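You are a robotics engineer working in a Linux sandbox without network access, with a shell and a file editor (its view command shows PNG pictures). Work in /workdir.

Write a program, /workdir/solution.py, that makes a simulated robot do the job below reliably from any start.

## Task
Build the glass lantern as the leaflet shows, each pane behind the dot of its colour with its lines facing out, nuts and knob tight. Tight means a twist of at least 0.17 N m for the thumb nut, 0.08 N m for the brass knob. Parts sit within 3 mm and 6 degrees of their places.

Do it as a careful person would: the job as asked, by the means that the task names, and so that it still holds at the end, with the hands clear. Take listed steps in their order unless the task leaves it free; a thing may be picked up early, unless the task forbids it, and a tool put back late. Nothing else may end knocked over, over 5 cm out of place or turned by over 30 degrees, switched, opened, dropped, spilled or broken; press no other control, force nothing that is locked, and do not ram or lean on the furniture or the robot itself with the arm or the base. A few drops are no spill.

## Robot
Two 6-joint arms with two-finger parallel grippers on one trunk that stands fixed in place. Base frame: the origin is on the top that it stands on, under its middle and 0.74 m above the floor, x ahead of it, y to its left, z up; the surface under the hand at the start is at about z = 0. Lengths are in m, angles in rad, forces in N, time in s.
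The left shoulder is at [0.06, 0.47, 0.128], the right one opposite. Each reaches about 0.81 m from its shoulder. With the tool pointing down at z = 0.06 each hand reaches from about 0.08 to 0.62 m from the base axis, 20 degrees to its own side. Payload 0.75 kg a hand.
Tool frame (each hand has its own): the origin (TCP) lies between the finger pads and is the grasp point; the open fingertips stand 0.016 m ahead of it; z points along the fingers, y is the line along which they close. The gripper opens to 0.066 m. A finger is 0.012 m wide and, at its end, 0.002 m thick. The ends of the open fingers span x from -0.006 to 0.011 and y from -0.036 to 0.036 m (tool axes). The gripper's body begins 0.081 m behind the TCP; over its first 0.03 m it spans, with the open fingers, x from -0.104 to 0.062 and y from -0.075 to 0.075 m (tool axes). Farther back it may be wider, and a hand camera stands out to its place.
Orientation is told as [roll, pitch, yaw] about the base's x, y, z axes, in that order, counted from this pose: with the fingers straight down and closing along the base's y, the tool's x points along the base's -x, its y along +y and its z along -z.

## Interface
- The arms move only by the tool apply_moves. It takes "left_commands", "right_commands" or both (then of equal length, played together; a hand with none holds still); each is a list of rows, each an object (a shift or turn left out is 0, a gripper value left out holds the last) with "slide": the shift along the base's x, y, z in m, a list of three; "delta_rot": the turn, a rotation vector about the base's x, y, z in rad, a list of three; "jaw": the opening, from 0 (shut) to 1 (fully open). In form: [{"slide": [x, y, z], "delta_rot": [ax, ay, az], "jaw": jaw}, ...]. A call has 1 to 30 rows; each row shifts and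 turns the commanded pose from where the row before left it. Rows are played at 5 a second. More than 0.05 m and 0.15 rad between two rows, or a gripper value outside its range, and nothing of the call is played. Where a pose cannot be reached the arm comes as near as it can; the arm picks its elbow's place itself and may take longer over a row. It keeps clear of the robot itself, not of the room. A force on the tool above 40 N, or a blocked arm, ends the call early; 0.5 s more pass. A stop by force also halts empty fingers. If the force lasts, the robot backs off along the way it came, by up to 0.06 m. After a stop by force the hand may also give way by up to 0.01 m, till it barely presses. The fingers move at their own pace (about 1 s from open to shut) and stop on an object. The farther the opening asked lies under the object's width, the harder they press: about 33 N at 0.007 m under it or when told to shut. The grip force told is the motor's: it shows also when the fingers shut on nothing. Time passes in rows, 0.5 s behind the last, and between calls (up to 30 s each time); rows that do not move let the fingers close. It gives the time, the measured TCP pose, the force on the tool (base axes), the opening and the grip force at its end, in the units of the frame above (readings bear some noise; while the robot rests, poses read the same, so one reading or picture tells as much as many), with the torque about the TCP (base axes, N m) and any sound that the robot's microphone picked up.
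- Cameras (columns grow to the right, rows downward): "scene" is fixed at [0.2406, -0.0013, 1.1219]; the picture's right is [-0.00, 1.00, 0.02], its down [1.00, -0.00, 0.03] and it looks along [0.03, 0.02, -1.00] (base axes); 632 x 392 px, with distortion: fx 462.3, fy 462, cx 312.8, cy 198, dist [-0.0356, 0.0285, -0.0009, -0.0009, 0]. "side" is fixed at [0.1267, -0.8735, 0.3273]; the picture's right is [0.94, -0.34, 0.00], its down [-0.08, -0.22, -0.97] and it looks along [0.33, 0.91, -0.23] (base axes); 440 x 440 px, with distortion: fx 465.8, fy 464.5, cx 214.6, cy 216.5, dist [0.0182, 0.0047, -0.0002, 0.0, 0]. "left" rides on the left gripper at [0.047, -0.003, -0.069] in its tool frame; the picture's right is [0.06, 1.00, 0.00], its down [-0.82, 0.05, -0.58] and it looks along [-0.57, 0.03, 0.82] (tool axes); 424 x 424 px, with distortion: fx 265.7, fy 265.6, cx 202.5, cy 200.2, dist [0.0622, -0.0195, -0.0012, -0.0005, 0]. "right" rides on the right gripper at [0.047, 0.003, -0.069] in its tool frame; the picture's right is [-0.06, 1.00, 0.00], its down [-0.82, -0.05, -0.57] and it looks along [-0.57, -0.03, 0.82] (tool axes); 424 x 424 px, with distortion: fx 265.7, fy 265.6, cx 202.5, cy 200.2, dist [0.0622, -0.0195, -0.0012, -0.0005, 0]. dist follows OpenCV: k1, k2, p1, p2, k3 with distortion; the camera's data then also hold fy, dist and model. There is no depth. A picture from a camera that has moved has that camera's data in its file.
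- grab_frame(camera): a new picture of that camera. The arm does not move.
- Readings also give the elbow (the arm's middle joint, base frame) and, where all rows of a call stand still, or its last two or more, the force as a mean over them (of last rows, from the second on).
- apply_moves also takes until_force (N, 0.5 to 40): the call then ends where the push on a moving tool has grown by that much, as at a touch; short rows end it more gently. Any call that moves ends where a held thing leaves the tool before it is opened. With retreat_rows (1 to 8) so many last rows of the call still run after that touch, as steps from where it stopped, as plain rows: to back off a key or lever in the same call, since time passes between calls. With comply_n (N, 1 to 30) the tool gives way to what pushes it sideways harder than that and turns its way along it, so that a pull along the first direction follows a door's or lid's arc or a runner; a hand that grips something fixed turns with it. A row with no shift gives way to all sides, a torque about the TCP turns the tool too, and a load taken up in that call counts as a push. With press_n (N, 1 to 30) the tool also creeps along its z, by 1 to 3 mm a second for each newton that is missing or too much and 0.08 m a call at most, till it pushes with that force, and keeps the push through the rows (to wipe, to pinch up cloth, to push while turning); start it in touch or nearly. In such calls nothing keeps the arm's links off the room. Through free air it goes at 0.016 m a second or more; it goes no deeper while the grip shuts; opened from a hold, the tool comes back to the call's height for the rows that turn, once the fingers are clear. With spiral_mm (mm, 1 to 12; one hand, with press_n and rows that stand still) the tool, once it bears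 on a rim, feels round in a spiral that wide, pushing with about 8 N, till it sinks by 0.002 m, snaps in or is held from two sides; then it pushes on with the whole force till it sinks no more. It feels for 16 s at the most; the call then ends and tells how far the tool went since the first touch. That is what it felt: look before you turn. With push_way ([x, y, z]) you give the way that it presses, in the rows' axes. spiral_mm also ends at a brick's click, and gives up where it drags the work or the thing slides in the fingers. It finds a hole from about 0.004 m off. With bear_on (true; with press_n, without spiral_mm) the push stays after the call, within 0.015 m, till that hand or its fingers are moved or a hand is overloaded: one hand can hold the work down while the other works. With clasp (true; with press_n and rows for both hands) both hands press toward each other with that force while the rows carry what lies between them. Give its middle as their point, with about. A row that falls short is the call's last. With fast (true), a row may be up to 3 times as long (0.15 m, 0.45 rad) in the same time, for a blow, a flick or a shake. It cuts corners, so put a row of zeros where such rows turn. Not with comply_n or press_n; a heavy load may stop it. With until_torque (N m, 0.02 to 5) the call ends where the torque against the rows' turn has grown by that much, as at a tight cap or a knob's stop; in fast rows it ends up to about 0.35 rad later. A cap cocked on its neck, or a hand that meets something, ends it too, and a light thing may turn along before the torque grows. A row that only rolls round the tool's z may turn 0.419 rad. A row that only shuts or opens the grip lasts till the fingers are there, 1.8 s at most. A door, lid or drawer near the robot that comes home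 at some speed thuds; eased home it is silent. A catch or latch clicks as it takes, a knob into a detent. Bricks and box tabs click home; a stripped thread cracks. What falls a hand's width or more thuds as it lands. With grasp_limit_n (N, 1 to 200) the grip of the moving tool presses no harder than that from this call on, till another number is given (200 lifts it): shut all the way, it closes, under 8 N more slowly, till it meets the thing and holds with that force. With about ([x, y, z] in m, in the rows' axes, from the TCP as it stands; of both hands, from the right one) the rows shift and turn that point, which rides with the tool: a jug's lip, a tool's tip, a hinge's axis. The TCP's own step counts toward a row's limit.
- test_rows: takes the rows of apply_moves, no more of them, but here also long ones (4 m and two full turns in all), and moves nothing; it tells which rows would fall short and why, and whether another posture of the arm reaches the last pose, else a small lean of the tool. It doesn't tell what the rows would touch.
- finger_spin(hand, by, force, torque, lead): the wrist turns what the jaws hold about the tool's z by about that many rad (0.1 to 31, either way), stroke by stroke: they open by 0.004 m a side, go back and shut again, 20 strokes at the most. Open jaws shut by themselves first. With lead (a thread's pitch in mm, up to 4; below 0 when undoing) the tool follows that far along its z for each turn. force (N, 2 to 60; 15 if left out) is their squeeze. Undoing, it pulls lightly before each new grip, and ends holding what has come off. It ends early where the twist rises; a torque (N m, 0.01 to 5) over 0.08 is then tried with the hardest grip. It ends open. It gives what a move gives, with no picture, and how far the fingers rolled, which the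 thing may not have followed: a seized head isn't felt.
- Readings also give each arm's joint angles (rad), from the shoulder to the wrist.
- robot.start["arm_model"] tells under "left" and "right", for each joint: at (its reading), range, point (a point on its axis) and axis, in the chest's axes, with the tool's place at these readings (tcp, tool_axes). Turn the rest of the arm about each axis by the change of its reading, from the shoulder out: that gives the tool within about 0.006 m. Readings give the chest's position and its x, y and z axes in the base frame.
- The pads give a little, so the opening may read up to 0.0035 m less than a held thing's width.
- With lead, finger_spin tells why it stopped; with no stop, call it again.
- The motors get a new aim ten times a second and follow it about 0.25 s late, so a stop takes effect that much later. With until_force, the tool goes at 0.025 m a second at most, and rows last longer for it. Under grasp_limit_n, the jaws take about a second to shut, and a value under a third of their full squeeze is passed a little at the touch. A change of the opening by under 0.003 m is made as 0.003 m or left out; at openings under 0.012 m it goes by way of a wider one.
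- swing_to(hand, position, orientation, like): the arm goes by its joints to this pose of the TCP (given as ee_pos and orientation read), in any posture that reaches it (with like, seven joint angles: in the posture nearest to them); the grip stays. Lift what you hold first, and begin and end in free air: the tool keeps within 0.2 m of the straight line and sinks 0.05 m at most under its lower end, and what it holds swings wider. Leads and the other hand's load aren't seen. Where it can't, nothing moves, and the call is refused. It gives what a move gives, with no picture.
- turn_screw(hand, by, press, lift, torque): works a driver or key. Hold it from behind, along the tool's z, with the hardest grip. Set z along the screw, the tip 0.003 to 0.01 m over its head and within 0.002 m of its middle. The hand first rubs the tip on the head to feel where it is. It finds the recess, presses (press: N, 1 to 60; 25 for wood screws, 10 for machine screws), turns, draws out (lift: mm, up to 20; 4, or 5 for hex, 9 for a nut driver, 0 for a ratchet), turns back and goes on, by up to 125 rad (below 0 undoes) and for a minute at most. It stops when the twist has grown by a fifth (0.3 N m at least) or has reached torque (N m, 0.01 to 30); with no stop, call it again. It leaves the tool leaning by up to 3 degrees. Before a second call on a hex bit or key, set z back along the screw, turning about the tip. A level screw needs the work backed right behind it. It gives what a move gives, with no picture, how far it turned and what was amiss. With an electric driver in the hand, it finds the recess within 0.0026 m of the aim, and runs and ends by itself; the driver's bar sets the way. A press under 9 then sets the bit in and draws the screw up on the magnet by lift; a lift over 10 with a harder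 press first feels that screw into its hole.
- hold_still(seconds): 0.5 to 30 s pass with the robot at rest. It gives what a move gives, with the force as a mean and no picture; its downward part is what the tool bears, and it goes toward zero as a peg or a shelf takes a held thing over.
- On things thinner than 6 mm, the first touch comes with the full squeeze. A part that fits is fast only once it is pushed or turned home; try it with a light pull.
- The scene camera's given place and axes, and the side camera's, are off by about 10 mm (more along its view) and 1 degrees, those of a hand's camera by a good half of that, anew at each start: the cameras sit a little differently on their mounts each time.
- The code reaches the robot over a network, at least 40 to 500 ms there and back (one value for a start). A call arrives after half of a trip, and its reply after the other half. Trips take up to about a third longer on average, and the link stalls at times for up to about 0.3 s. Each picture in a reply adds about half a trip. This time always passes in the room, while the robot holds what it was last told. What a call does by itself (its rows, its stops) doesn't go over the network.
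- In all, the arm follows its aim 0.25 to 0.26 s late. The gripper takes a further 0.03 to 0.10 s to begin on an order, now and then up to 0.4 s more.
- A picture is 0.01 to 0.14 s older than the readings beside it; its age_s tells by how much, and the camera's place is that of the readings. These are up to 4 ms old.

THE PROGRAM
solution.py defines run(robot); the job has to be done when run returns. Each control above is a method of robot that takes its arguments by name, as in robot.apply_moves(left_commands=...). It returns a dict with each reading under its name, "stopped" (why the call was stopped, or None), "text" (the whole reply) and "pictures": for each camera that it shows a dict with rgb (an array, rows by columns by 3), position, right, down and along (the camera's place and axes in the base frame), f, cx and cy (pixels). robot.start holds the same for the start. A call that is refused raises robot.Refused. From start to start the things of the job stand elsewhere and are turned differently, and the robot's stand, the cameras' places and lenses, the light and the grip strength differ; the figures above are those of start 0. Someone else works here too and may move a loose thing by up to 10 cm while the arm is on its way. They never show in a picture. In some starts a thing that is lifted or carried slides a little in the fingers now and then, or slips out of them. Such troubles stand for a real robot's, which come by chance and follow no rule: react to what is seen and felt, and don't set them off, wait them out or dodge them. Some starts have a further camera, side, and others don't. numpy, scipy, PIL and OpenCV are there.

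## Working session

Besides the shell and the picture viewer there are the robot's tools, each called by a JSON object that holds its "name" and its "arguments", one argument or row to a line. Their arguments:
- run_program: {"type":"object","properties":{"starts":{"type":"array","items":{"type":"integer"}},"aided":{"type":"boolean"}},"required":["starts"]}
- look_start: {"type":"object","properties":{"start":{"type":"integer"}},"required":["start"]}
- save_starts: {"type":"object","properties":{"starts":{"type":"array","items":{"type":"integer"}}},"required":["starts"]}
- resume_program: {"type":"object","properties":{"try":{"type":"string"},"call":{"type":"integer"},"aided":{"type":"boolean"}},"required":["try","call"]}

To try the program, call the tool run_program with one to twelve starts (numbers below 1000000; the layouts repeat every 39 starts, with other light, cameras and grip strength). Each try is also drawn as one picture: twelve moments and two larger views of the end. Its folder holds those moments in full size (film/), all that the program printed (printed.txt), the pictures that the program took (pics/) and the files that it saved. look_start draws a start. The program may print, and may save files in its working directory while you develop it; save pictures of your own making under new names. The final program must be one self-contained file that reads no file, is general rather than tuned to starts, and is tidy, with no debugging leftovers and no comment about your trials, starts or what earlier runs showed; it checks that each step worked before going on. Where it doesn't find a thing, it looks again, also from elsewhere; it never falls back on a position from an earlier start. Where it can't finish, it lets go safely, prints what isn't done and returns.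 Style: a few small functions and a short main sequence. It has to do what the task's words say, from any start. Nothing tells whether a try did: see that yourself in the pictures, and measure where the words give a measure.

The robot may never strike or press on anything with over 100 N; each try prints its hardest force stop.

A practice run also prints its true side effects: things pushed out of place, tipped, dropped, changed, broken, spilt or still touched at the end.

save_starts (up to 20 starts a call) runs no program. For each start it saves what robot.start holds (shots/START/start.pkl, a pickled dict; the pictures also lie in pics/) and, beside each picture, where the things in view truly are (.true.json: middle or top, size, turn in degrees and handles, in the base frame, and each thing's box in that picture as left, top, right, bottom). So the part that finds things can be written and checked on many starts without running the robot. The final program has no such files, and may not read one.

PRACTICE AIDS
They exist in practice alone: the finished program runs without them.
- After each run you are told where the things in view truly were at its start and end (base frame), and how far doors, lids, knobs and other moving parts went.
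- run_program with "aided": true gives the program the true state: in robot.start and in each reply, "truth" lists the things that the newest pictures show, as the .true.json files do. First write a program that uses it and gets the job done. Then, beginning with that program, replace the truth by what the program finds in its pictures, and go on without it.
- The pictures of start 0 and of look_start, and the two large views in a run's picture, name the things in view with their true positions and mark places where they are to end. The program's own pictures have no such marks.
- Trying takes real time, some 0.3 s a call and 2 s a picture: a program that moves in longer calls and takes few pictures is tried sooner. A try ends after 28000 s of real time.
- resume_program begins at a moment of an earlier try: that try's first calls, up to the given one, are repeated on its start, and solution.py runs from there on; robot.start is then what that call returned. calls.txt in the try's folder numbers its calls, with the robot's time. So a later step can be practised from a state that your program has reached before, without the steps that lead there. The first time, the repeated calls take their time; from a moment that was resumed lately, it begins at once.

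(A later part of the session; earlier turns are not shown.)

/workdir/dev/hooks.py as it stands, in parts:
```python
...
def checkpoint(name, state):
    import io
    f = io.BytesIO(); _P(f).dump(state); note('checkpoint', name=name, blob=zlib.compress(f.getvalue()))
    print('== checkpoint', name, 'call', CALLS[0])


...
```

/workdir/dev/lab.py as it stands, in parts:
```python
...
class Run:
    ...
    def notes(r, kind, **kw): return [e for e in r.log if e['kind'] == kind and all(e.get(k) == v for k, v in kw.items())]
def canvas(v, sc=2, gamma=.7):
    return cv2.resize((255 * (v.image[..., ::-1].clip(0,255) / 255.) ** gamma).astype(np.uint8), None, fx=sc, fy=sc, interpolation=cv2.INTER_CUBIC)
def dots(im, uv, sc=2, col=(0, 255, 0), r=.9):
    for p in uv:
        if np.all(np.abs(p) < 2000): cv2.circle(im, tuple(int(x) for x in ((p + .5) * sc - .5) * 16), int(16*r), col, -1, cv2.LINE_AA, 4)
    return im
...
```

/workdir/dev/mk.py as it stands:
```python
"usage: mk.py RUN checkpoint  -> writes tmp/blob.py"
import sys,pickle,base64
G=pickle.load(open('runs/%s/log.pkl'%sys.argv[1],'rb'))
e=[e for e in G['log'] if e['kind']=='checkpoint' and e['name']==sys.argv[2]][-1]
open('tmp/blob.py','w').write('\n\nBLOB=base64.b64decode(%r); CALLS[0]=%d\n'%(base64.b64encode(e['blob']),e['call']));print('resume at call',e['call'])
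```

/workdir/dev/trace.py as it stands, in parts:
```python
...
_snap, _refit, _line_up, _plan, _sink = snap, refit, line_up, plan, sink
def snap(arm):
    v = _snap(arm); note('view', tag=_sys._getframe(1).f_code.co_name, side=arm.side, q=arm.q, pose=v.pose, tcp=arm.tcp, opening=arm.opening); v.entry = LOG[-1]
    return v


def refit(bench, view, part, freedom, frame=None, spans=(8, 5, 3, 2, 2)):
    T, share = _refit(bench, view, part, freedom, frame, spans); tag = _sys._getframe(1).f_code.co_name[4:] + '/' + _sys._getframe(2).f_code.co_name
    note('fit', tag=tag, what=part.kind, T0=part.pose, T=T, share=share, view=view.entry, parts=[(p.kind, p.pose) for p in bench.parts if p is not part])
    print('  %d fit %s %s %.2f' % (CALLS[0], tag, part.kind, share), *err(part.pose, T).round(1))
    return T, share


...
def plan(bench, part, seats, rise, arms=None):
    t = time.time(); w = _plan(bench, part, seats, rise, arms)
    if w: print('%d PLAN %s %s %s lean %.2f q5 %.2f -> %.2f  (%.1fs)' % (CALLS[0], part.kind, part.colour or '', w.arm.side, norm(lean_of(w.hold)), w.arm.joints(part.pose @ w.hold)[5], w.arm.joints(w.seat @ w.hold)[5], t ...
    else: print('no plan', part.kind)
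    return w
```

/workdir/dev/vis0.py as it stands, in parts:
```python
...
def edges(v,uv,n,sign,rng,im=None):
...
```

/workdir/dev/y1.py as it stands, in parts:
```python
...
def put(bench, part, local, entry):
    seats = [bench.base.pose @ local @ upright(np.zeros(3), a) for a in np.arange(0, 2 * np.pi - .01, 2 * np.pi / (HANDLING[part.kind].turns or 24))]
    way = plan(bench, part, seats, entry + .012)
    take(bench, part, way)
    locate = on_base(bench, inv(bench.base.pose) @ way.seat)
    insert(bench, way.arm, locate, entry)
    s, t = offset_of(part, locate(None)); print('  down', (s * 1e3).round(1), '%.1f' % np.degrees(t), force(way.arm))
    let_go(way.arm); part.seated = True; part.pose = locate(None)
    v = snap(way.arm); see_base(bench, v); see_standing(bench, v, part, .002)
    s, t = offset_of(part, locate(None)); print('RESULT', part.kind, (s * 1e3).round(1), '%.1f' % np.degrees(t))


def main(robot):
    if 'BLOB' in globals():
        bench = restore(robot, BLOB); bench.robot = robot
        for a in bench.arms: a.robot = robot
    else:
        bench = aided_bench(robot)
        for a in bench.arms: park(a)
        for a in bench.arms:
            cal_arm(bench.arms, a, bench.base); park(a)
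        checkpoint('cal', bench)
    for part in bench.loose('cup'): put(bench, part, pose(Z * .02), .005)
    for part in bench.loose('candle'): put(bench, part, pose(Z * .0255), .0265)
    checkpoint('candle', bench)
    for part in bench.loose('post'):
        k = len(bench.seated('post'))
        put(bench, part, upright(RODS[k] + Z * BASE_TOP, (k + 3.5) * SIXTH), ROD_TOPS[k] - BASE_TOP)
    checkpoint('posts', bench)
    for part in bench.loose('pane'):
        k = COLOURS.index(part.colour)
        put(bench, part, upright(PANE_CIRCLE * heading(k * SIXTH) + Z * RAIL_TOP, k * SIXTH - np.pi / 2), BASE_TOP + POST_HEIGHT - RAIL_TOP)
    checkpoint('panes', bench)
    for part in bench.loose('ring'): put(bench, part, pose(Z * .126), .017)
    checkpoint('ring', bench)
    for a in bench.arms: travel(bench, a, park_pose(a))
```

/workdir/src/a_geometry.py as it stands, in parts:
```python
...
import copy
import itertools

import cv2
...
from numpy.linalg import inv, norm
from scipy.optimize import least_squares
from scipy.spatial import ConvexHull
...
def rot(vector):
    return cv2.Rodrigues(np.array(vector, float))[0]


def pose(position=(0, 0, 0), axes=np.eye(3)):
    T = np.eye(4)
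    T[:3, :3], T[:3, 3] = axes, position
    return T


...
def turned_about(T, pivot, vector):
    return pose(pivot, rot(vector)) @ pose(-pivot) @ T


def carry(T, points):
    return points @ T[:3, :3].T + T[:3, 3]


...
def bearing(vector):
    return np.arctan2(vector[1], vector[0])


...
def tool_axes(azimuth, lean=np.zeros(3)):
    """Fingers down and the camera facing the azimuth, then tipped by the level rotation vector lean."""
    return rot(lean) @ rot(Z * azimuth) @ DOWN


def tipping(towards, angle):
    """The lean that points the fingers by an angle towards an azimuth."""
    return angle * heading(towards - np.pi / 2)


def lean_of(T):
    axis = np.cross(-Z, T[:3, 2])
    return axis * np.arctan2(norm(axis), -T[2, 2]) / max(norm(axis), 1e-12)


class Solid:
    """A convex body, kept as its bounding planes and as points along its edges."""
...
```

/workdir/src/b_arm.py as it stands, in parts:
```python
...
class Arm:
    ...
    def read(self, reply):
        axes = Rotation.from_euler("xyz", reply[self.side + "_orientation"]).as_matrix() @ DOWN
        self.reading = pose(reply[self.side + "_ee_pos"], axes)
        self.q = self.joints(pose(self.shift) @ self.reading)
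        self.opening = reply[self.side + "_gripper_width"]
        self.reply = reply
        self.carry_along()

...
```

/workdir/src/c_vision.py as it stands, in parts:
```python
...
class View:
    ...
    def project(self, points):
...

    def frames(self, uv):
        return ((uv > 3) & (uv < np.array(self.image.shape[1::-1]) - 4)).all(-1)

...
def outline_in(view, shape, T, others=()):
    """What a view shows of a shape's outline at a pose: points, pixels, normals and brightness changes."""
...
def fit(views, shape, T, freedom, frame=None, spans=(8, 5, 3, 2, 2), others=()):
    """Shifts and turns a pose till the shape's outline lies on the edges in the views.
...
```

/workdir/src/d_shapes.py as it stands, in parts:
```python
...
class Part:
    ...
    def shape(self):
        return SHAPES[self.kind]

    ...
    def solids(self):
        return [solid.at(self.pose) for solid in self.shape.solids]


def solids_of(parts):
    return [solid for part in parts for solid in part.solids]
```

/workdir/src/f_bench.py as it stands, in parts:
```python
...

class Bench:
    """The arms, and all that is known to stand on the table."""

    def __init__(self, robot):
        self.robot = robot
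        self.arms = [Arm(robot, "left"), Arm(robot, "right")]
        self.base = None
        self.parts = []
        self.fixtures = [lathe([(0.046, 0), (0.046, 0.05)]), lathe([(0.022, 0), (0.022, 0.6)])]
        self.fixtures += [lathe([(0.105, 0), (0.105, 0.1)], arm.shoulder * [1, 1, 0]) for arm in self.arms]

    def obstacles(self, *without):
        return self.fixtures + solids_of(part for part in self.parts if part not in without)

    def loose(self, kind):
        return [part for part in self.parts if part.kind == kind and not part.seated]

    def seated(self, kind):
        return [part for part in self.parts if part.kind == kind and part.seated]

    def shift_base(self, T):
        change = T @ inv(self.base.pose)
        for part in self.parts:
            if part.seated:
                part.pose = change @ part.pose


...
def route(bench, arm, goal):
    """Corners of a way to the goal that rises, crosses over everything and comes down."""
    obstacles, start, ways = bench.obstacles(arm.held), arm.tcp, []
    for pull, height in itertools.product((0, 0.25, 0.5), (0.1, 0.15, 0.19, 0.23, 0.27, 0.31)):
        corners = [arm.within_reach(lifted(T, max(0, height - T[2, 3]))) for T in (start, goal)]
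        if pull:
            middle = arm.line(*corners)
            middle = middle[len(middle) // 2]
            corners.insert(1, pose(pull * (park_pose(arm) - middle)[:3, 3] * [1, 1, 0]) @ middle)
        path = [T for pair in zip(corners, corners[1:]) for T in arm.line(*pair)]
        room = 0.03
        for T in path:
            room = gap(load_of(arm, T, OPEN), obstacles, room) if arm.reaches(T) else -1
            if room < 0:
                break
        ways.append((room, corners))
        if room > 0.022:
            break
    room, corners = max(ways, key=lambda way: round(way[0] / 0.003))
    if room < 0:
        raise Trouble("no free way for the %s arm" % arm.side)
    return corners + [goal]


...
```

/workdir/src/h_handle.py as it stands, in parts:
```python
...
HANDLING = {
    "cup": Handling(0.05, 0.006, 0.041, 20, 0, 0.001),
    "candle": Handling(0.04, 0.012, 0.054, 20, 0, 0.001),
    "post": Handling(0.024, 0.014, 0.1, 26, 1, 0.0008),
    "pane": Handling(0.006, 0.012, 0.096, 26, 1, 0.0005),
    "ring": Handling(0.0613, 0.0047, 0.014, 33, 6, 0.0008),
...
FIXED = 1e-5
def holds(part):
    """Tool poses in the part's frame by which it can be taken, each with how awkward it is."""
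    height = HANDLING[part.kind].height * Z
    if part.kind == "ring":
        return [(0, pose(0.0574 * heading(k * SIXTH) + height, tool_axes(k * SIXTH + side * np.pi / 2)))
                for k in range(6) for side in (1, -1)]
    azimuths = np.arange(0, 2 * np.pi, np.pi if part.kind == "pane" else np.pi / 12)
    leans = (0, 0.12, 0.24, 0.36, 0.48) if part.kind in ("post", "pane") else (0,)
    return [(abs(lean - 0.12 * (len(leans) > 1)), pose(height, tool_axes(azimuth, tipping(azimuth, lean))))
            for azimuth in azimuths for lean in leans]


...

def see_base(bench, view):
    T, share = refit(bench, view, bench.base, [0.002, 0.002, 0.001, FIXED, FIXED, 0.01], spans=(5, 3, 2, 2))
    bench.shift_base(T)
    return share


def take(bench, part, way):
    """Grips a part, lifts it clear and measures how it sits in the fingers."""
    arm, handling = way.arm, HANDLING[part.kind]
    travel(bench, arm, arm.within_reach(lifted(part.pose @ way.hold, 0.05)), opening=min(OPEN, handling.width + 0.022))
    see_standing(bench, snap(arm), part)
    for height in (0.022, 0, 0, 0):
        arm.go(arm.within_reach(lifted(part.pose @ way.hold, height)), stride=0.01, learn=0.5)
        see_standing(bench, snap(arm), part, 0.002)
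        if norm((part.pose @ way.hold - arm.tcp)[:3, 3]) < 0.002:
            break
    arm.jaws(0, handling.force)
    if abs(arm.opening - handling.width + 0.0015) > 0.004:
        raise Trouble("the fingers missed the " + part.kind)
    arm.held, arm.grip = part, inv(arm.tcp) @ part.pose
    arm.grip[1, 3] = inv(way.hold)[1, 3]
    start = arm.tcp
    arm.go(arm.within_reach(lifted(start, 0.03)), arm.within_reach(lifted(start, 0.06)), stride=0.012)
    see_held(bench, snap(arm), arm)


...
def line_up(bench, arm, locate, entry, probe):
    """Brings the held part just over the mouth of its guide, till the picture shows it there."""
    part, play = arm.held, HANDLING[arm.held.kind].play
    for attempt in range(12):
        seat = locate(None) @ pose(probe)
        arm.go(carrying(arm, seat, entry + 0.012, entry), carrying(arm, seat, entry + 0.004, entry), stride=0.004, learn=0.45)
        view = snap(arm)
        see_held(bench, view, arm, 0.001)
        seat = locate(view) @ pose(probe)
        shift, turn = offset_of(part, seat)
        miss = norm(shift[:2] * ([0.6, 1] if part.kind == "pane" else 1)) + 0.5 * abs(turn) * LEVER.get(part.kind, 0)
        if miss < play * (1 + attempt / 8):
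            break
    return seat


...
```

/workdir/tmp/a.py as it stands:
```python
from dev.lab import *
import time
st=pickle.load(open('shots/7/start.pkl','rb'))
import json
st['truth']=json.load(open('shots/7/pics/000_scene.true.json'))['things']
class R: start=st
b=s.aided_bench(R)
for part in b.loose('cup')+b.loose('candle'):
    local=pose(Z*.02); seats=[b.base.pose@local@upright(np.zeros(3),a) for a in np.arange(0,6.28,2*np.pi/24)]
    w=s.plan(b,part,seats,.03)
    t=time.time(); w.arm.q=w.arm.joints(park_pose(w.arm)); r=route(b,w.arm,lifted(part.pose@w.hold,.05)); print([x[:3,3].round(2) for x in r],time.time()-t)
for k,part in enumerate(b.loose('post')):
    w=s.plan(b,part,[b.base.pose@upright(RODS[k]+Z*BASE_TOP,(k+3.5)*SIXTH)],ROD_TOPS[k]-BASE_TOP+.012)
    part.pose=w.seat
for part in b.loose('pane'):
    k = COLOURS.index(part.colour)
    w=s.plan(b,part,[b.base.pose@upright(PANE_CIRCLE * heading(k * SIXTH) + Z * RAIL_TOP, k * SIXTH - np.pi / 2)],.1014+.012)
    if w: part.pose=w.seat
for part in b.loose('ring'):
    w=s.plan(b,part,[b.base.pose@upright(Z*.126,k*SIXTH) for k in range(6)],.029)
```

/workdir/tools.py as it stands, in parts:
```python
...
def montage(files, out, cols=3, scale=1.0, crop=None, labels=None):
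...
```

```bash
cd /workdir && python3 - <<'EOF'
p='src/f_bench.py'; s=open(p).read()
s=s.replace("    obstacles, start, ways = bench.obstacles(arm.held), arm.tcp, []\n","    obstacles, start, ways = bench.obstacles(arm.held) + [LOW_THINGS], arm.tcp, []\n")
s=s.replace("class Bench:","LOW_THINGS = Solid([(x, y, z) for x in (-0.1, 0.9) for y in (-0.9, 0.9) for z in (0, 0.05)])\n\n\nclass Bench:")
open(p,'w').write(s)
EOF
./build.sh dev/hooks.py dev/common.py dev/trace.py dev/y1.py && ./py tmp/a.py | head -5
```

```text
1048 solution.py
0 PLAN cup  left lean 0.00 q5 -0.08 -> 1.21  (0.6s)
[array([0.25, 0.55, 0.28]), array([0.43, 0.04, 0.1 ]), array([0.43, 0.04, 0.09])] 0.01346588134765625
0 PLAN candle  right lean 0.00 q5 -1.01 -> 0.12  (0.4s)
[array([ 0.25, -0.55,  0.28]), array([ 0.6 , -0.45,  0.23]), array([ 0.6 , -0.45,  0.1 ])] 0.037415504455566406
0 PLAN post  left lean 0.24 q5 -2.59 -> 0.05  (0.0s)
```

{"name": "run_program", "arguments": {
  "starts": [7],
  "aided": true
}}

```text
start 7: the program ran to its end; ended at 314 s after 148 calls; force stops 0; side effects: none; picture: runs/019_start7/film.png
truly, at the start (base frame, m): slate lantern base middle [0.198, -0.024, 0.072], turned -84.0 degrees; grooved post middle [0.219, 0.276, 0.067], turned 29.0 degrees; grooved post middle [0.25, 0.219, 0.067], turned 29.0 degrees; grooved post middle [0.281, 0.162, 0.067], turned 29.0 degrees; grooved post middle [0.272, 0.305, 0.067], turned 29.0 degrees; grooved post middle [0.303, 0.248, 0.067], turned 29.0 degrees; grooved post middle [0.334, 0.191, 0.067], turned 29.0 degrees; red pane middle [0.211, -0.326, 0.062], turned -166.0 degrees; orange pane middle [0.181, -0.21, 0.062], turned -166.0 degrees; yellow pane middle [0.23, -0.404, 0.062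], turned -166.0 degrees; green pane middle [0.191, -0.248, 0.062], turned -166.0 degrees; blue pane middle [0.221, -0.365, 0.062], turned -166.0 degrees; purple pane middle [0.201, -0.287, 0.062], turned -166.0 degrees; glass candle cup middle [0.432, 0.037, 0.016], turned 122.0 degrees; votive candle middle [0.599, -0.449, 0.025], turned -63.0 degrees; top ring middle [0.558, 0.256, 0.02], turned -96.0 degrees
truly, at the end (base frame, m): slate lantern base middle [0.198, -0.024, 0.072], turned -84.0 degrees; grooved post middle [0.141, -0.067, 0.073], turned -144.0 degrees; grooved post middle [0.206, -0.096, 0.073], turned -84.0 degrees; grooved post middle [0.283, 0.162, 0.068], turned 65.0 degrees; grooved post middle [0.27, 0.306, 0.067], turned 29.0 degrees; grooved post middle [0.301, 0.249, 0.067], turned 29.0 degrees; grooved post middle [0.333, 0.192, 0.067], turned 29.0 degrees; red pane middle [0.211, -0.326, 0.062], turned -166.0 degrees; orange pane middle [0.181, -0.21, 0.062], turned -166.0 degrees; yellow pane middle [0.23, -0.404, 0.062], turned -166.0 degrees; green pane middle [0.191, -0.248, 0.062], turned -166.0 degrees; blue pane middle [0.221, -0.365, 0.062], turned -166.0 degrees; purple pane middle [0.201, -0.287, 0.062], turned -166.0 degrees; glass candle cup middle [0.199, -0.024, 0.036], turned 23.0 degrees; votive candle middle [0.198, -0.024, 0.05], turned -56.0 degrees; top ring middle [0.558, 0.256, 0.02], turned -96.0 degrees
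eld/insert post 0.96 0.3 -1.5 0.0 -1.1 -0.2 -0.4
  110 fit held/insert post 0.89 0.5 0.4 -0.1 0.3 -0.3 0.0
  down [ 0.6 -0.2 -0.9] 0.1 [ 0.5 -5.8  7.8]
  113 fit base/put base 0.97 -0.1 0.1 -0.0 -0.0 -0.0 -0.0
  113 fit standing/put post 0.93 0.8 -0.3 -1.5 0.0 0.0 -0.0
RESULT post [ 0.4 -0.7 -1.5] -0.0
113 PLAN post  left lean 0.48 q5 -1.93 -> 0.24  (0.0s)
  115 fit standing/take post 0.37 7.8 0.1 -8.6 -0.0 0.0 -0.7
  117 fit standing/take post 0.45 0.9 0.4 1.7 0.0 0.0 0.8
  119 fit standing/take post 0.50 0.2 0.1 -1.1 0.0 0.0 -0.0
  122 fit held/take post 0.49 -0.0 0.1 -0.2 -0.3 -0.4 -0.0
  124 fit held/insert post 0.38 -0.0 -0.4 0.2 -0.3 0.0 -4.0
  124 fit base/locate base 0.00 0.0 0.0 0.0 -0.0 -0.0 -0.0
  126 fit held/line_up post 0.39 0.0 -0.0 -0.1 -0.0 -0.0 -0.2
  126 fit base/locate base 0.00 0.0 0.0 0.0 -0.0 -0.0 -0.0
  128 fit held/line_up post 0.37 0.0 -0.1 -0.3 -0.1 -0.0 0.2
  128 fit base/locate base 0.00 0.0 0.0 0.0 -0.0 -0.0 -0.0
  130 fit held/line_up post 0.42 -0.0 -0.1 0.3 -0.0 0.0 -0.0
  130 fit base/locate base 0.00 0.0 0.0 0.0 0.0 -0.0 -0.0
  132 fit held/line_up post 0.36 0.0 -0.0 -0.2 -0.1 -0.0 0.0
  132 fit base/locate base 0.00 0.0 0.0 0.0 0.0 -0.0 -0.0
  132 LINED probe [0. 0. 0.] off [0.57 0.03 8.46] turn 0.1 tilt [-0.16 -0.08] [  5.5 -23.2   9.9]
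  134 fit held/insert post 0.35 0.0 -0.0 -0.1 0.0 0.0 -0.0
  136 fit held/insert post 0.42 0.1 -0.2 -0.7 -0.1 -0.1 -0.4
  down [ 0.3 -0.7 -3.6] -0.3 [-0.1  0.7  3.5]
  139 fit base/put base 0.00 0.0 0.0 0.0 -0.0 -0.0 -0.0
  139 fit standing/put post 0.99 -0.1 -0.0 -1.7 -0.0 -0.0 -0.6
RESULT post [-0.   0.1 -1.7] -0.6
139 PLAN post  left lean 0.36 q5 -0.98 -> 0.03  (0.0s)
  141 fit standing/take post 0.35 0.8 -1.6 0.5 0.0 -0.0 6.9
  143 fit standing/take post 0.25 -2.4 -0.3 1.9 0.0 -0.0 1.8
  145 fit standing/take post 0.25 -2.2 -0.1 0.4 0.0 -0.0 2.2
  147 fit standing/take post 0.26 -0.5 -0.6 0.0 0.0 -0.0 2.2
Traceback (most recent call last):
  File "solution.py", line 959, in run
    try: main(robot)
         ~~~~^^^^^^^
  File "solution.py", line 1040, in main
    put(bench, part, upright(RODS[k] + Z * BASE_TOP, (k + 3.5) * SIXTH), ROD_TOPS[k] - BASE_TOP)
    ~~~^^^^^^^^^^^^^^^^^^^^^^^^^^^^^^^^^^^^^^^^^^^^^^^^^^^^^^^^^^^^^^^^^^^^^^^^^^^^^^^^^^^^^^^^^
  File "solution.py", line 1016, in put
    take(bench, part, way)
    ~~~~^^^^^^^^^^^^^^^^^^
  File "solution.py", line 773, in take
    raise Trouble("the fingers missed the " + part.kind)
<run_path>.Trouble: the fingers missed the post
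```

```bash
cd /workdir && head -90 runs/019_start7/printed.txt | cut -c1-150; cat > tmp/a.py <<'EOF'
from dev.lab import *
r=Run('019_start7')
F=[f for f in r.notes('fit') if f['what']=='post']
F=[f for f in F if f['call']<96 or f['call'] in (110,115,117,119,122,124,132,139,141,143,147)]
ims=[];labs=[]
for f in F[:15]:
    v=Vw(r,f['view']);p=Part(f['what'],f['T']);o=solids_of([Part(*x) for x in f['parts']]);uv=outline_in(v,p.shape,p.pose,o)[1]
    ims.append(dots(canvas(v,1),uv,1,r=.6));labs.append('%d %s'%(f['call'],f['tag']))
montage(ims,'tmp/m1.png',4,labels=labs)
EOF
./py tmp/a.py
```

```text
left 1.00/22.7 0.96/2.1 0.99/8.5 1.00/0.3 1.00/0.7 0.96/0.2 0.96/0.3 1.00/0.6
right 0.93/19.1 0.86/2.3 1.00/6.8 0.95/0.7 0.98/0.5 1.00/0.7 1.00/1.1 0.93/1.0
== checkpoint cal call 36
36 PLAN cup  left lean 0.00 q5 -0.08 -> 1.23  (0.6s)
  38 fit standing/take cup 0.28 8.9 1.0 -2.9 0.0 -0.0 -0.0
  40 fit standing/take cup 0.31 1.3 -0.1 1.2 -0.0 -0.0 -0.0
  42 fit standing/take cup 0.51 1.3 0.2 2.2 -0.0 0.0 -0.0
  44 fit standing/take cup 0.77 0.4 -0.0 0.3 0.0 -0.0 -0.0
  47 fit held/take cup 0.66 0.1 0.8 0.5 0.7 0.5 0.0
  49 fit held/insert cup 0.81 0.1 -0.1 0.1 0.1 -0.0 0.0
  49 fit base/locate base 0.95 0.7 -0.9 0.1 -0.0 0.0 0.0
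  51 fit held/line_up cup 0.76 -0.0 -0.0 -0.1 -0.0 0.0 0.0
  51 fit base/locate base 0.76 0.0 -0.2 0.2 -0.0 0.0 0.1
  53 fit held/line_up cup 0.76 0.0 0.0 0.0 0.1 -0.0 -0.0
  53 fit base/locate base 0.83 -0.2 0.3 -0.0 -0.0 0.0 -0.0
  53 LINED probe [0. 0. 0.] off [-0.29 -0.42  2.81] turn 0.0 tilt [0.  0.1] [ 1.2 -2.9  5.1]
  55 fit held/insert cup 0.84 -0.0 0.1 -0.3 0.3 -0.2 -0.0
  57 fit held/insert cup 0.79 0.5 0.3 0.4 0.6 -0.7 0.0
  down [-0.1  1.   0.4] 0.0 [-1.1  2.4 -2.3]
  60 fit base/put base 0.99 0.4 -0.0 -0.0 -0.0 0.0 -0.0
  60 fit standing/put cup 0.83 0.4 -0.2 -0.4 0.0 0.0 -0.0
RESULT cup [ 0.1  0.4 -0.4] 0.0
60 PLAN candle  right lean 0.00 q5 -1.01 -> 0.08  (0.4s)
  63 fit standing/take candle 0.88 8.1 -3.8 -1.1 0.0 -0.0 0.0
  65 fit standing/take candle 0.84 -0.2 0.2 0.4 0.0 -0.0 0.0
  67 fit standing/take candle 0.85 -0.0 -0.2 0.1 0.0 0.0 0.0
  70 fit held/take candle 0.57 0.9 -0.1 -0.2 0.4 -0.3 0.0
  72 fit held/insert candle 0.72 -0.1 -0.7 0.2 -1.1 0.2 0.0
  72 fit base/locate base 0.99 -0.6 0.7 0.0 0.0 0.0 0.0
  74 fit held/line_up candle 0.73 0.0 0.6 0.1 0.7 -0.1 -0.0
  74 fit base/locate base 0.91 -0.2 0.1 0.2 0.0 0.0 -0.0
  76 fit held/line_up candle 0.76 -0.4 -1.3 0.5 -1.4 0.4 0.0
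  76 fit base/locate base 0.91 -0.0 0.0 -0.1 0.0 0.0 -0.0
  78 fit held/line_up candle 0.72 0.3 1.3 -0.4 1.3 -0.4 0.0
  78 fit base/locate base 0.88 0.1 -0.2 0.2 0.0 0.0 0.0
  78 LINED probe [0. 0. 0.] off [0.32 0.86 3.18] turn 0.0 tilt [ 1.28 -0.51] [1.5 3.  5. ]
  80 fit held/insert candle 0.82 -0.1 -0.1 -0.0 -0.1 0.1 0.0
  82 fit held/insert candle 0.86 -0.1 -0.3 0.1 -0.3 0.2 -0.0
  down [ 0.3 -0.3 -0.6] 0.0 [ 3.6  8.2 11.1]
  85 fit base/put base 0.99 0.3 0.3 -0.4 0.0 0.0 -0.0
  85 fit standing/put candle 0.95 0.4 0.2 -0.2 -0.0 -0.0 0.0
RESULT candle [ 0.5  0.1 -0.2] 0.0
== checkpoint candle call 85
85 PLAN post  left lean 0.24 q5 -2.59 -> 0.07  (0.0s)
  88 fit standing/take post 0.23 3.6 4.1 -1.0 -0.0 -0.0 -9.0
  90 fit standing/take post 0.25 0.7 1.3 -2.3 -0.0 0.0 3.2
  92 fit standing/take post 0.24 -0.5 0.4 0.2 -0.0 -0.0 0.7
  94 fit standing/take post 0.24 -0.1 -0.4 -0.4 -0.0 -0.0 0.5
  96 fit standing/take post 0.23 -0.0 0.4 -0.3 -0.0 -0.0 -0.1
  99 fit held/take post 0.94 1.6 -7.5 4.5 -1.2 -2.0 6.3
  102 fit held/insert post 0.98 0.2 0.1 0.3 -0.2 -0.2 0.4
  102 fit base/locate base 1.00 0.7 -0.9 0.3 -0.0 -0.0 -0.0
  104 fit held/line_up post 0.95 0.0 0.1 0.0 0.0 -0.0 0.1
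  104 fit base/locate base 0.96 -0.4 0.3 0.1 -0.0 -0.0 0.0
  106 fit held/line_up post 0.96 0.0 -0.0 -0.0 -0.0 -0.0 -0.1
  106 fit base/locate base 1.00 0.1 0.0 0.1 -0.0 0.0 -0.0
  106 LINED probe [0. 0. 0.] off [0.73 0.24 2.7 ] turn -0.1 tilt [ 0.17 -0.16] [  3.3 -28.    9.8]
  108 fit held/insert post 0.96 0.3 -1.5 0.0 -1.1 -0.2 -0.4
  110 fit held/insert post 0.89 0.5 0.4 -0.1 0.3 -0.3 0.0
  down [ 0.6 -0.2 -0.9] 0.1 [ 0.5 -5.8  7.8]
  113 fit base/put base 0.97 -0.1 0.1 -0.0 -0.0 -0.0 -0.0
  113 fit standing/put post 0.93 0.8 -0.3 -1.5 0.0 0.0 -0.0
RESULT post [ 0.4 -0.7 -1.5] -0.0
113 PLAN post  left lean 0.48 q5 -1.93 -> 0.24  (0.0s)
  115 fit standing/take post 0.37 7.8 0.1 -8.6 -0.0 0.0 -0.7
  117 fit standing/take post 0.45 0.9 0.4 1.7 0.0 0.0 0.8
  119 fit standing/take post 0.50 0.2 0.1 -1.1 0.0 0.0 -0.0
  122 fit held/take post 0.49 -0.0 0.1 -0.2 -0.3 -0.4 -0.0
  124 fit held/insert post 0.38 -0.0 -0.4 0.2 -0.3 0.0 -4.0
  124 fit base/locate base 0.00 0.0 0.0 0.0 -0.0 -0.0 -0.0
  126 fit held/line_up post 0.39 0.0 -0.0 -0.1 -0.0 -0.0 -0.2
  126 fit base/locate base 0.00 0.0 0.0 0.0 -0.0 -0.0 -0.0
  128 fit held/line_up post 0.37 0.0 -0.1 -0.3 -0.1 -0.0 0.2
  128 fit base/locate base 0.00 0.0 0.0 0.0 -0.0 -0.0 -0.0
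  130 fit held/line_up post 0.42 -0.0 -0.1 0.3 -0.0 0.0 -0.0
  130 fit base/locate base 0.00 0.0 0.0 0.0 0.0 -0.0 -0.0
  132 fit held/line_up post 0.36 0.0 -0.0 -0.2 -0.1 -0.0 0.0
  132 fit base/locate base 0.00 0.0 0.0 0.0 0.0 -0.0 -0.0
  132 LINED probe [0. 0. 0.] off [0.57 0.03 8.46] turn 0.1 tilt [-0.16 -0.08] [  5.5 -23.2   9.9]
  134 fit held/insert post 0.35 0.0 -0.0 -0.1 0.0 0.0 -0.0
  136 fit held/insert post 0.42 0.1 -0.2 -0.7 -0.1 -0.1 -0.4
  down [ 0.3 -0.7 -3.6] -0.3 [-0.1  0.7  3.5]
  139 fit base/put base 0.00 0.0 0.0 0.0 -0.0 -0.0 -0.0
  139 fit standing/put post 0.99 -0.1 -0.0 -1.7 -0.0 -0.0 -0.6
RESULT post [-0.   0.1 -1.7] -0.6
139 PLAN post  left lean 0.36 q5 -0.98 -> 0.03  (0.0s)
  141 fit standing/take post 0.35 0.8 -1.6 0.5 0.0 -0.0 6.9
  143 fit standing/take post 0.25 -2.4 -0.3 1.9 0.0 -0.0 1.8
  145 fit standing/take post 0.25 -2.2 -0.1 0.4 0.0 -0.0 2.2
  147 fit standing/take post 0.26 -0.5 -0.6 0.0 0.0 -0.0 2.2
```

View /workdir/tmp/m1.png

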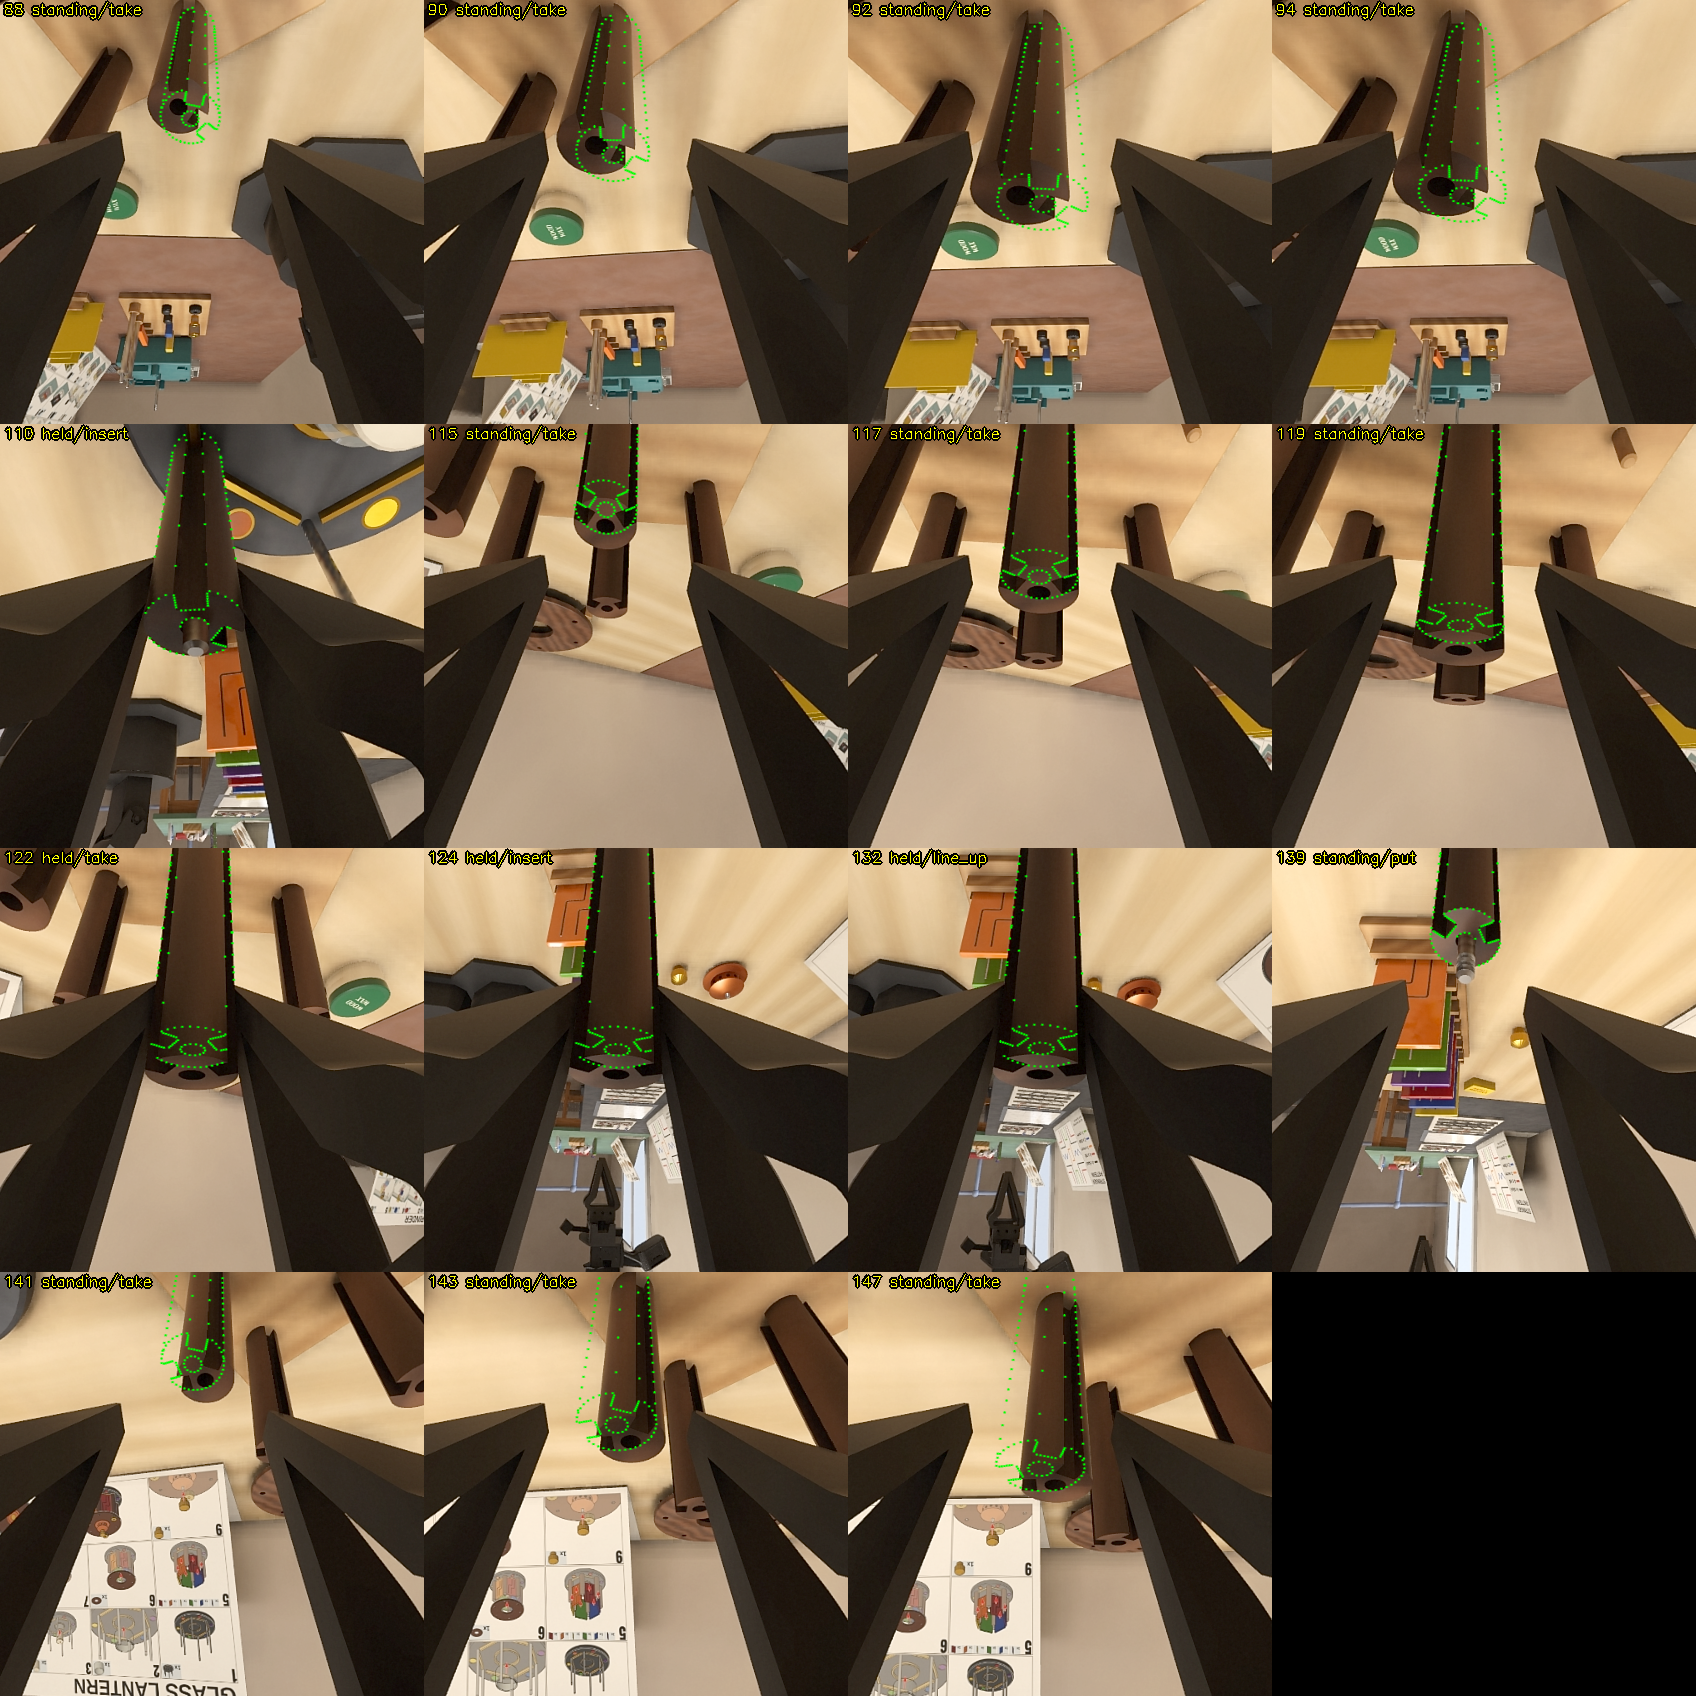

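```bash
cd /workdir && python3 - <<'EOF'
p='src/c_vision.py'; s=open(p).read()
s=s.replace('''    def frames(self, uv):''','''    @functools.cached_property
    def grain(self):
        """How clearly an edge runs through each pixel, as a vector at twice the angle of its normal."""
        smooth = np.log(cv2.GaussianBlur(self.image, (0, 0), 0.8) + 40)
        gx, gy = (cv2.Sobel(smooth, cv2.CV_32F, *order) for order in ((1, 0), (0, 1)))
        xx, yy, xy = (gx * gx).sum(2), (gy * gy).sum(2), (gx * gy).sum(2)
        return cv2.GaussianBlur(np.dstack([xx - yy, 2 * xy]) / (xx + yy + 0.1)[..., None], (0, 0), 1.2)

    def frames(self, uv):''')
s+='''

def scan(views, shape, T, reach, others=(), count=4):
    """The shifts of a pose, up to the reach along each axis, that put most of the outline on edges."""
    step = min(3 * norm(view.pose[:3, 3] - carry(T, shape.solids[0].middle)) / view.focal[0] for view in views)
    axes = [np.linspace(-r, r, 1 + 2 * min(int(r / step + 0.5), 16)) * (r > step / 2) for r in reach]
    shifts = np.stack(np.meshgrid(*axes, indexing="ij"), -1)
    score = np.zeros(shifts.shape[:3])
    for view in views:
        points, _, normal, _ = outline_in(view, shape, T, others)
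        for point, (nx, ny) in list(zip(points, normal))[::1 + len(points) // 150]:
            u, v = np.moveaxis(view.project(point + shifts).round().astype(int), -1, 0)
            grain = view.grain[v.clip(0, len(view.grain) - 1), u.clip(0, view.grain.shape[1] - 1)]
            score += grain @ [nx * nx - ny * ny, 2 * nx * ny]
    peaks = score == ndimage.maximum_filter(score, 3)
    return [pose(shift) @ T for shift in shifts[peaks][np.argsort(-score[peaks])[:count]]]
'''
open(p,'w').write(s)
p='src/a_geometry.py'; s=open(p).read()
s=s.replace("import itertools\n","import functools\nimport itertools\n",1).replace("from scipy.optimize","from scipy import ndimage\nfrom scipy.optimize",1); open(p,'w').write(s)
EOF
./build.sh dev/hooks.py dev/common.py dev/trace.py dev/y1.py
cat > tmp/a.py <<'EOF'
from dev.lab import *
import time
r=Run('019_start7')
F=[f for f in r.notes('fit') if f['tag']=='standing/take']
seen=set()
T0=None;out=[]
for f in F:
    if f['call'] in (38,63,88,115,141): T0=f['T0']
    v=Vw(r,f['view']);p=Part(f['what'],T0);o=solids_of([Part(*x) for x in f['parts']]);t=time.time()
    C=scan([v],p.shape,T0,[.014,.014,.006],o);t1=time.time()-t
    R=[fit([v],p.shape,T,[.003,.003,.003,1e-5,1e-5,.1],spans=(5,3,2,2),others=o)[:2] for T in C]
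    print(f['call'],f['what'],'%.2f %.2f'%(t1,time.time()-t),[(round(sh,2),((T-T0)[:3,3]*1e3).round(1).tolist()) for T,sh in R])
print([e for e in r.notes('fit') if e['what']=='base'][0]['T0'][:3,3])
EOF
./py tmp/a.py
```

```text
1074 solution.py
38 cup 0.05 0.08 [(np.float64(0.7), [12.0, 1.3, 0.8]), (np.float64(0.13), [4.1, 8.0, -3.2]), (np.float64(0.09), [0.4, 8.8, 4.5]), (np.float64(0.02), [-9.2, 4.2, -3.0])]
40 cup 0.07 0.11 [(np.float64(0.7), [11.9, 1.4, 0.7]), (np.float64(0.1), [10.3, -8.2, 5.6]), (np.float64(0.1), [11.7, -14.0, -4.5]), (np.float64(0.08), [11.9, -13.0, 0.3])]
42 cup 0.08 0.12 [(np.float64(0.73), [12.0, 1.2, 0.8]), (np.float64(0.42), [14.6, 0.8, -4.3]), (np.float64(0.38), [9.6, 4.7, 5.6]), (np.float64(0.09), [10.3, -11.3, 6.1])]
44 cup 0.09 0.13 [(np.float64(0.77), [11.9, 1.1, 0.7]), (np.float64(0.4), [8.8, 2.0, 5.3]), (np.float64(0.4), [11.0, 4.3, 5.2]), (np.float64(0.1), [9.9, -10.8, 3.6])]
63 candle 0.03 0.06 [(np.float64(0.88), [8.1, -3.8, -1.2]), (np.float64(0.23), [10.3, 4.0, -4.9]), (np.float64(0.03), [6.5, 14.2, 6.1]), (np.float64(0.03), [-0.9, 12.7, 5.9])]
65 candle 0.04 0.07 [(np.float64(0.84), [7.9, -3.6, -0.7]), (np.float64(0.82), [7.9, -3.6, -0.5]), (np.float64(0.22), [3.1, -6.1, -1.8]), (np.float64(0.37), [7.7, -6.1, 3.1])]
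67 candle 0.05 0.07 [(np.float64(0.85), [7.9, -3.8, -0.6]), (np.float64(0.85), [7.9, -3.8, -0.6]), (np.float64(0.38), [4.9, -5.4, 3.4]), (np.float64(0.63), [8.6, -3.5, -2.0])]
88 post 0.04 0.09 [(np.float64(0.96), [8.3, -0.7, -1.3]), (np.float64(0.96), [8.3, -0.7, -1.3]), (np.float64(0.47), [8.4, -0.3, 11.3]), (np.float64(0.37), [8.0, 5.4, 3.4])]
90 post 0.06 0.10 [(np.float64(0.98), [8.5, -0.8, -0.9]), (np.float64(0.98), [8.5, -0.9, -0.9]), (np.float64(0.42), [8.1, -7.4, 6.8]), (np.float64(0.42), [9.2, 9.5, -2.8])]
92 post 0.09 0.13 [(np.float64(0.94), [8.7, -0.4, -0.9]), (np.float64(0.94), [8.7, -0.4, -0.9]), (np.float64(0.49), [8.8, -0.3, -8.2]), (np.float64(0.48), [8.8, -0.3, 5.5])]
94 post 0.07 0.12 [(np.float64(0.94), [8.5, -0.8, -1.2]), (np.float64(0.48), [8.6, -0.7, 5.4]), (np.float64(0.44), [8.4, 11.1, -3.7]), (np.float64(0.3), [8.7, -10.9, 6.6])]
96 post 0.09 0.13 [(np.float64(0.91), [8.5, -0.6, -0.9]), (np.float64(0.49), [8.6, -0.4, -8.0]), (np.float64(0.47), [8.5, -0.5, 5.1]), (np.float64(0.48), [8.4, 11.3, -2.9])]
115 post 0.04 0.07 [(np.float64(1.0), [8.6, 0.7, -0.9]), (np.float64(1.0), [8.4, 0.7, -0.7]), (np.float64(1.0), [8.3, 0.6, -0.6]), (np.float64(0.35), [4.3, -2.2, -4.4])]
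117 post 0.06 0.10 [(np.float64(0.96), [8.5, 0.4, -0.9]), (np.float64(0.96), [8.4, 0.4, -0.9]), (np.float64(0.96), [8.5, 0.5, -0.9]), (np.float64(0.96), [8.4, 0.4, -0.9])]
119 post 0.08 0.12 [(np.float64(0.99), [8.4, 0.3, -0.5]), (np.float64(0.99), [8.4, 0.3, -0.4]), (np.float64(0.99), [8.5, 0.3, -0.5]), (np.float64(0.99), [8.6, 0.5, -0.5])]
141 post 0.04 0.08 [(np.float64(0.95), [10.2, 1.4, -1.4]), (np.float64(0.95), [10.3, 1.4, -1.6]), (np.float64(0.51), [10.3, 1.4, -11.9]), (np.float64(0.35), [-2.7, 7.2, 5.8])]
143 post 0.06 0.10 [(np.float64(0.98), [9.9, 1.4, -0.6]), (np.float64(0.42), [10.2, 1.4, 5.1]), (np.float64(0.29), [-2.0, -1.8, 2.7]), (np.float64(0.27), [0.7, -1.7, 1.6])]
145 post 0.07 0.11 [(np.float64(0.94), [10.3, 1.5, -0.7]), (np.float64(0.94), [10.3, 1.5, -0.7]), (np.float64(0.54), [10.9, 1.5, 3.1]), (np.float64(0.47), [12.5, 1.6, -6.4])]
147 post 0.06 0.11 [(np.float64(0.91), [10.1, 1.3, -0.8]), (np.float64(0.92), [10.1, 1.3, -0.8]), (np.float64(0.91), [10.0, 1.2, -0.8]), (np.float64(0.44), [12.4, 1.5, -6.8])]
[ 0.2106 -0.0248  0.    ]
```

```bash
cd /workdir && python3 - <<'EOF'
p='src/h_handle.py'; s=open(p).read()
a=s.index('def refit('); b=s.index('def see_base(')
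s=s[:a]+'''def refit(bench, view, part, freedom, frame=None, reach=(0, 0, 0), starts=()):
    """The pose that fits the view best, of those near the part's own and within reach of the starts."""
    others = solids_of(other for other in bench.parts if other is not part)
    best = fit([view], part.shape, part.pose, freedom, frame, (5, 3, 2, 2), others)[:2]
    if best[1] < 0.85:
        for T in [T for start in starts for T in scan([view], part.shape, start, reach, others, 3)]:
            T, share, _ = fit([view], part.shape, T, freedom, frame, (5, 3, 2, 2), others)
            if share > best[1] + 0.08:
                best = T, share - 0.04
    return best


def see_standing(bench, view, part, reach=0.004):
    """Corrects the pose of a part that stands upright; gives the share of its outline that was found."""
    freedom = [0.003] * 3 + [FIXED, FIXED, 0.1 if HANDLING[part.kind].turns else FIXED]
    part.pose, share = refit(bench, view, part, freedom, None, [reach, reach, min(reach, 0.006)], [part.pose])
    return share


def see_held(bench, view, arm, error=0.001):
    """Corrects the pose of the part in the fingers; gives the share of its outline that was found."""
    part, tcp = arm.held, arm.tcp
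    turn = 25 * error if part.kind in ("post", "ring") else 3 * error if part.kind == "pane" else FIXED
    frame = pose(tcp[:3, 3], part.pose[:3, :3] @ rot(Z * bearing(arm.grip[1, :3])))
    starts = [turned_about(part.pose, tcp[:3, 3], angle * tcp[:3, 1]) for angle in (0, -0.06, 0.06)]
    freedom = [error / 2, error, error, 15 * error, 6 * error, turn]
    part.pose, share = refit(bench, view, part, freedom, frame, [0.003, 0.003, 0.008], starts)
    arm.grip = inv(tcp) @ part.pose
    return share


'''+s[b:]
s=s.replace("[0.002, 0.002, 0.001, FIXED, FIXED, 0.01], spans=(5, 3, 2, 2))","[0.002, 0.002, 0.001, FIXED, FIXED, 0.01])")
s=s.replace("see_standing(bench, snap(arm), part)\n    for","see_standing(bench, snap(arm), part, 0.015)\n    for")
s=s.replace("see_standing(bench, snap(arm), part, 0.002)","see_standing(bench, snap(arm), part)")
s=s.replace("    see_held(bench, snap(arm), arm)\n","    see_held(bench, snap(arm), arm, 0.002)\n")
s=s.replace("arm, 0.001)","arm)")
s=s.replace('''    leans = (0, 0.12, 0.24, 0.36, 0.48) if part.kind in ("post", "pane") else (0,)
    return [(abs(lean - 0.12 * (len(leans) > 1)), pose(height, tool_axes(azimuth, tipping(azimuth, lean))))
''','''    leans = np.arange(-4, 5) * 0.12 if part.kind in ("post", "pane") else (0,)
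    return [(abs(lean) + 2 * max(0, lean - 0.24), pose(height, tool_axes(azimuth, tipping(azimuth, lean))))
''')
open(p,'w').write(s)
p='dev/trace.py'; s=open(p).read()
s=s.replace("def refit(bench, view, part, freedom, frame=None, spans=(8, 5, 3, 2, 2)):\n    T, share = _refit(bench, view, part, freedom, frame, spans)","def refit(bench, view, part, *a):\n    T, share = _refit(bench, view, part, *a)")
s=s.replace("norm(lean_of(w.hold))","w.hold[2, 0]")
open(p,'w').write(s)
p='dev/y1.py'; s=open(p).read()
s=s.replace("see_standing(bench, v, part, .002)","see_standing(bench, v, part)")
s=s.replace("        checkpoint('cal', bench)","        checkpoint('cal', bench)")
open(p,'w').write(s)
EOF
./py dev/mk.py 019_start7 candle && ./build.sh dev/hooks.py dev/common.py dev/trace.py tmp/blob.py dev/y1.py
```

```text
resume at call 85
1085 solution.py
```

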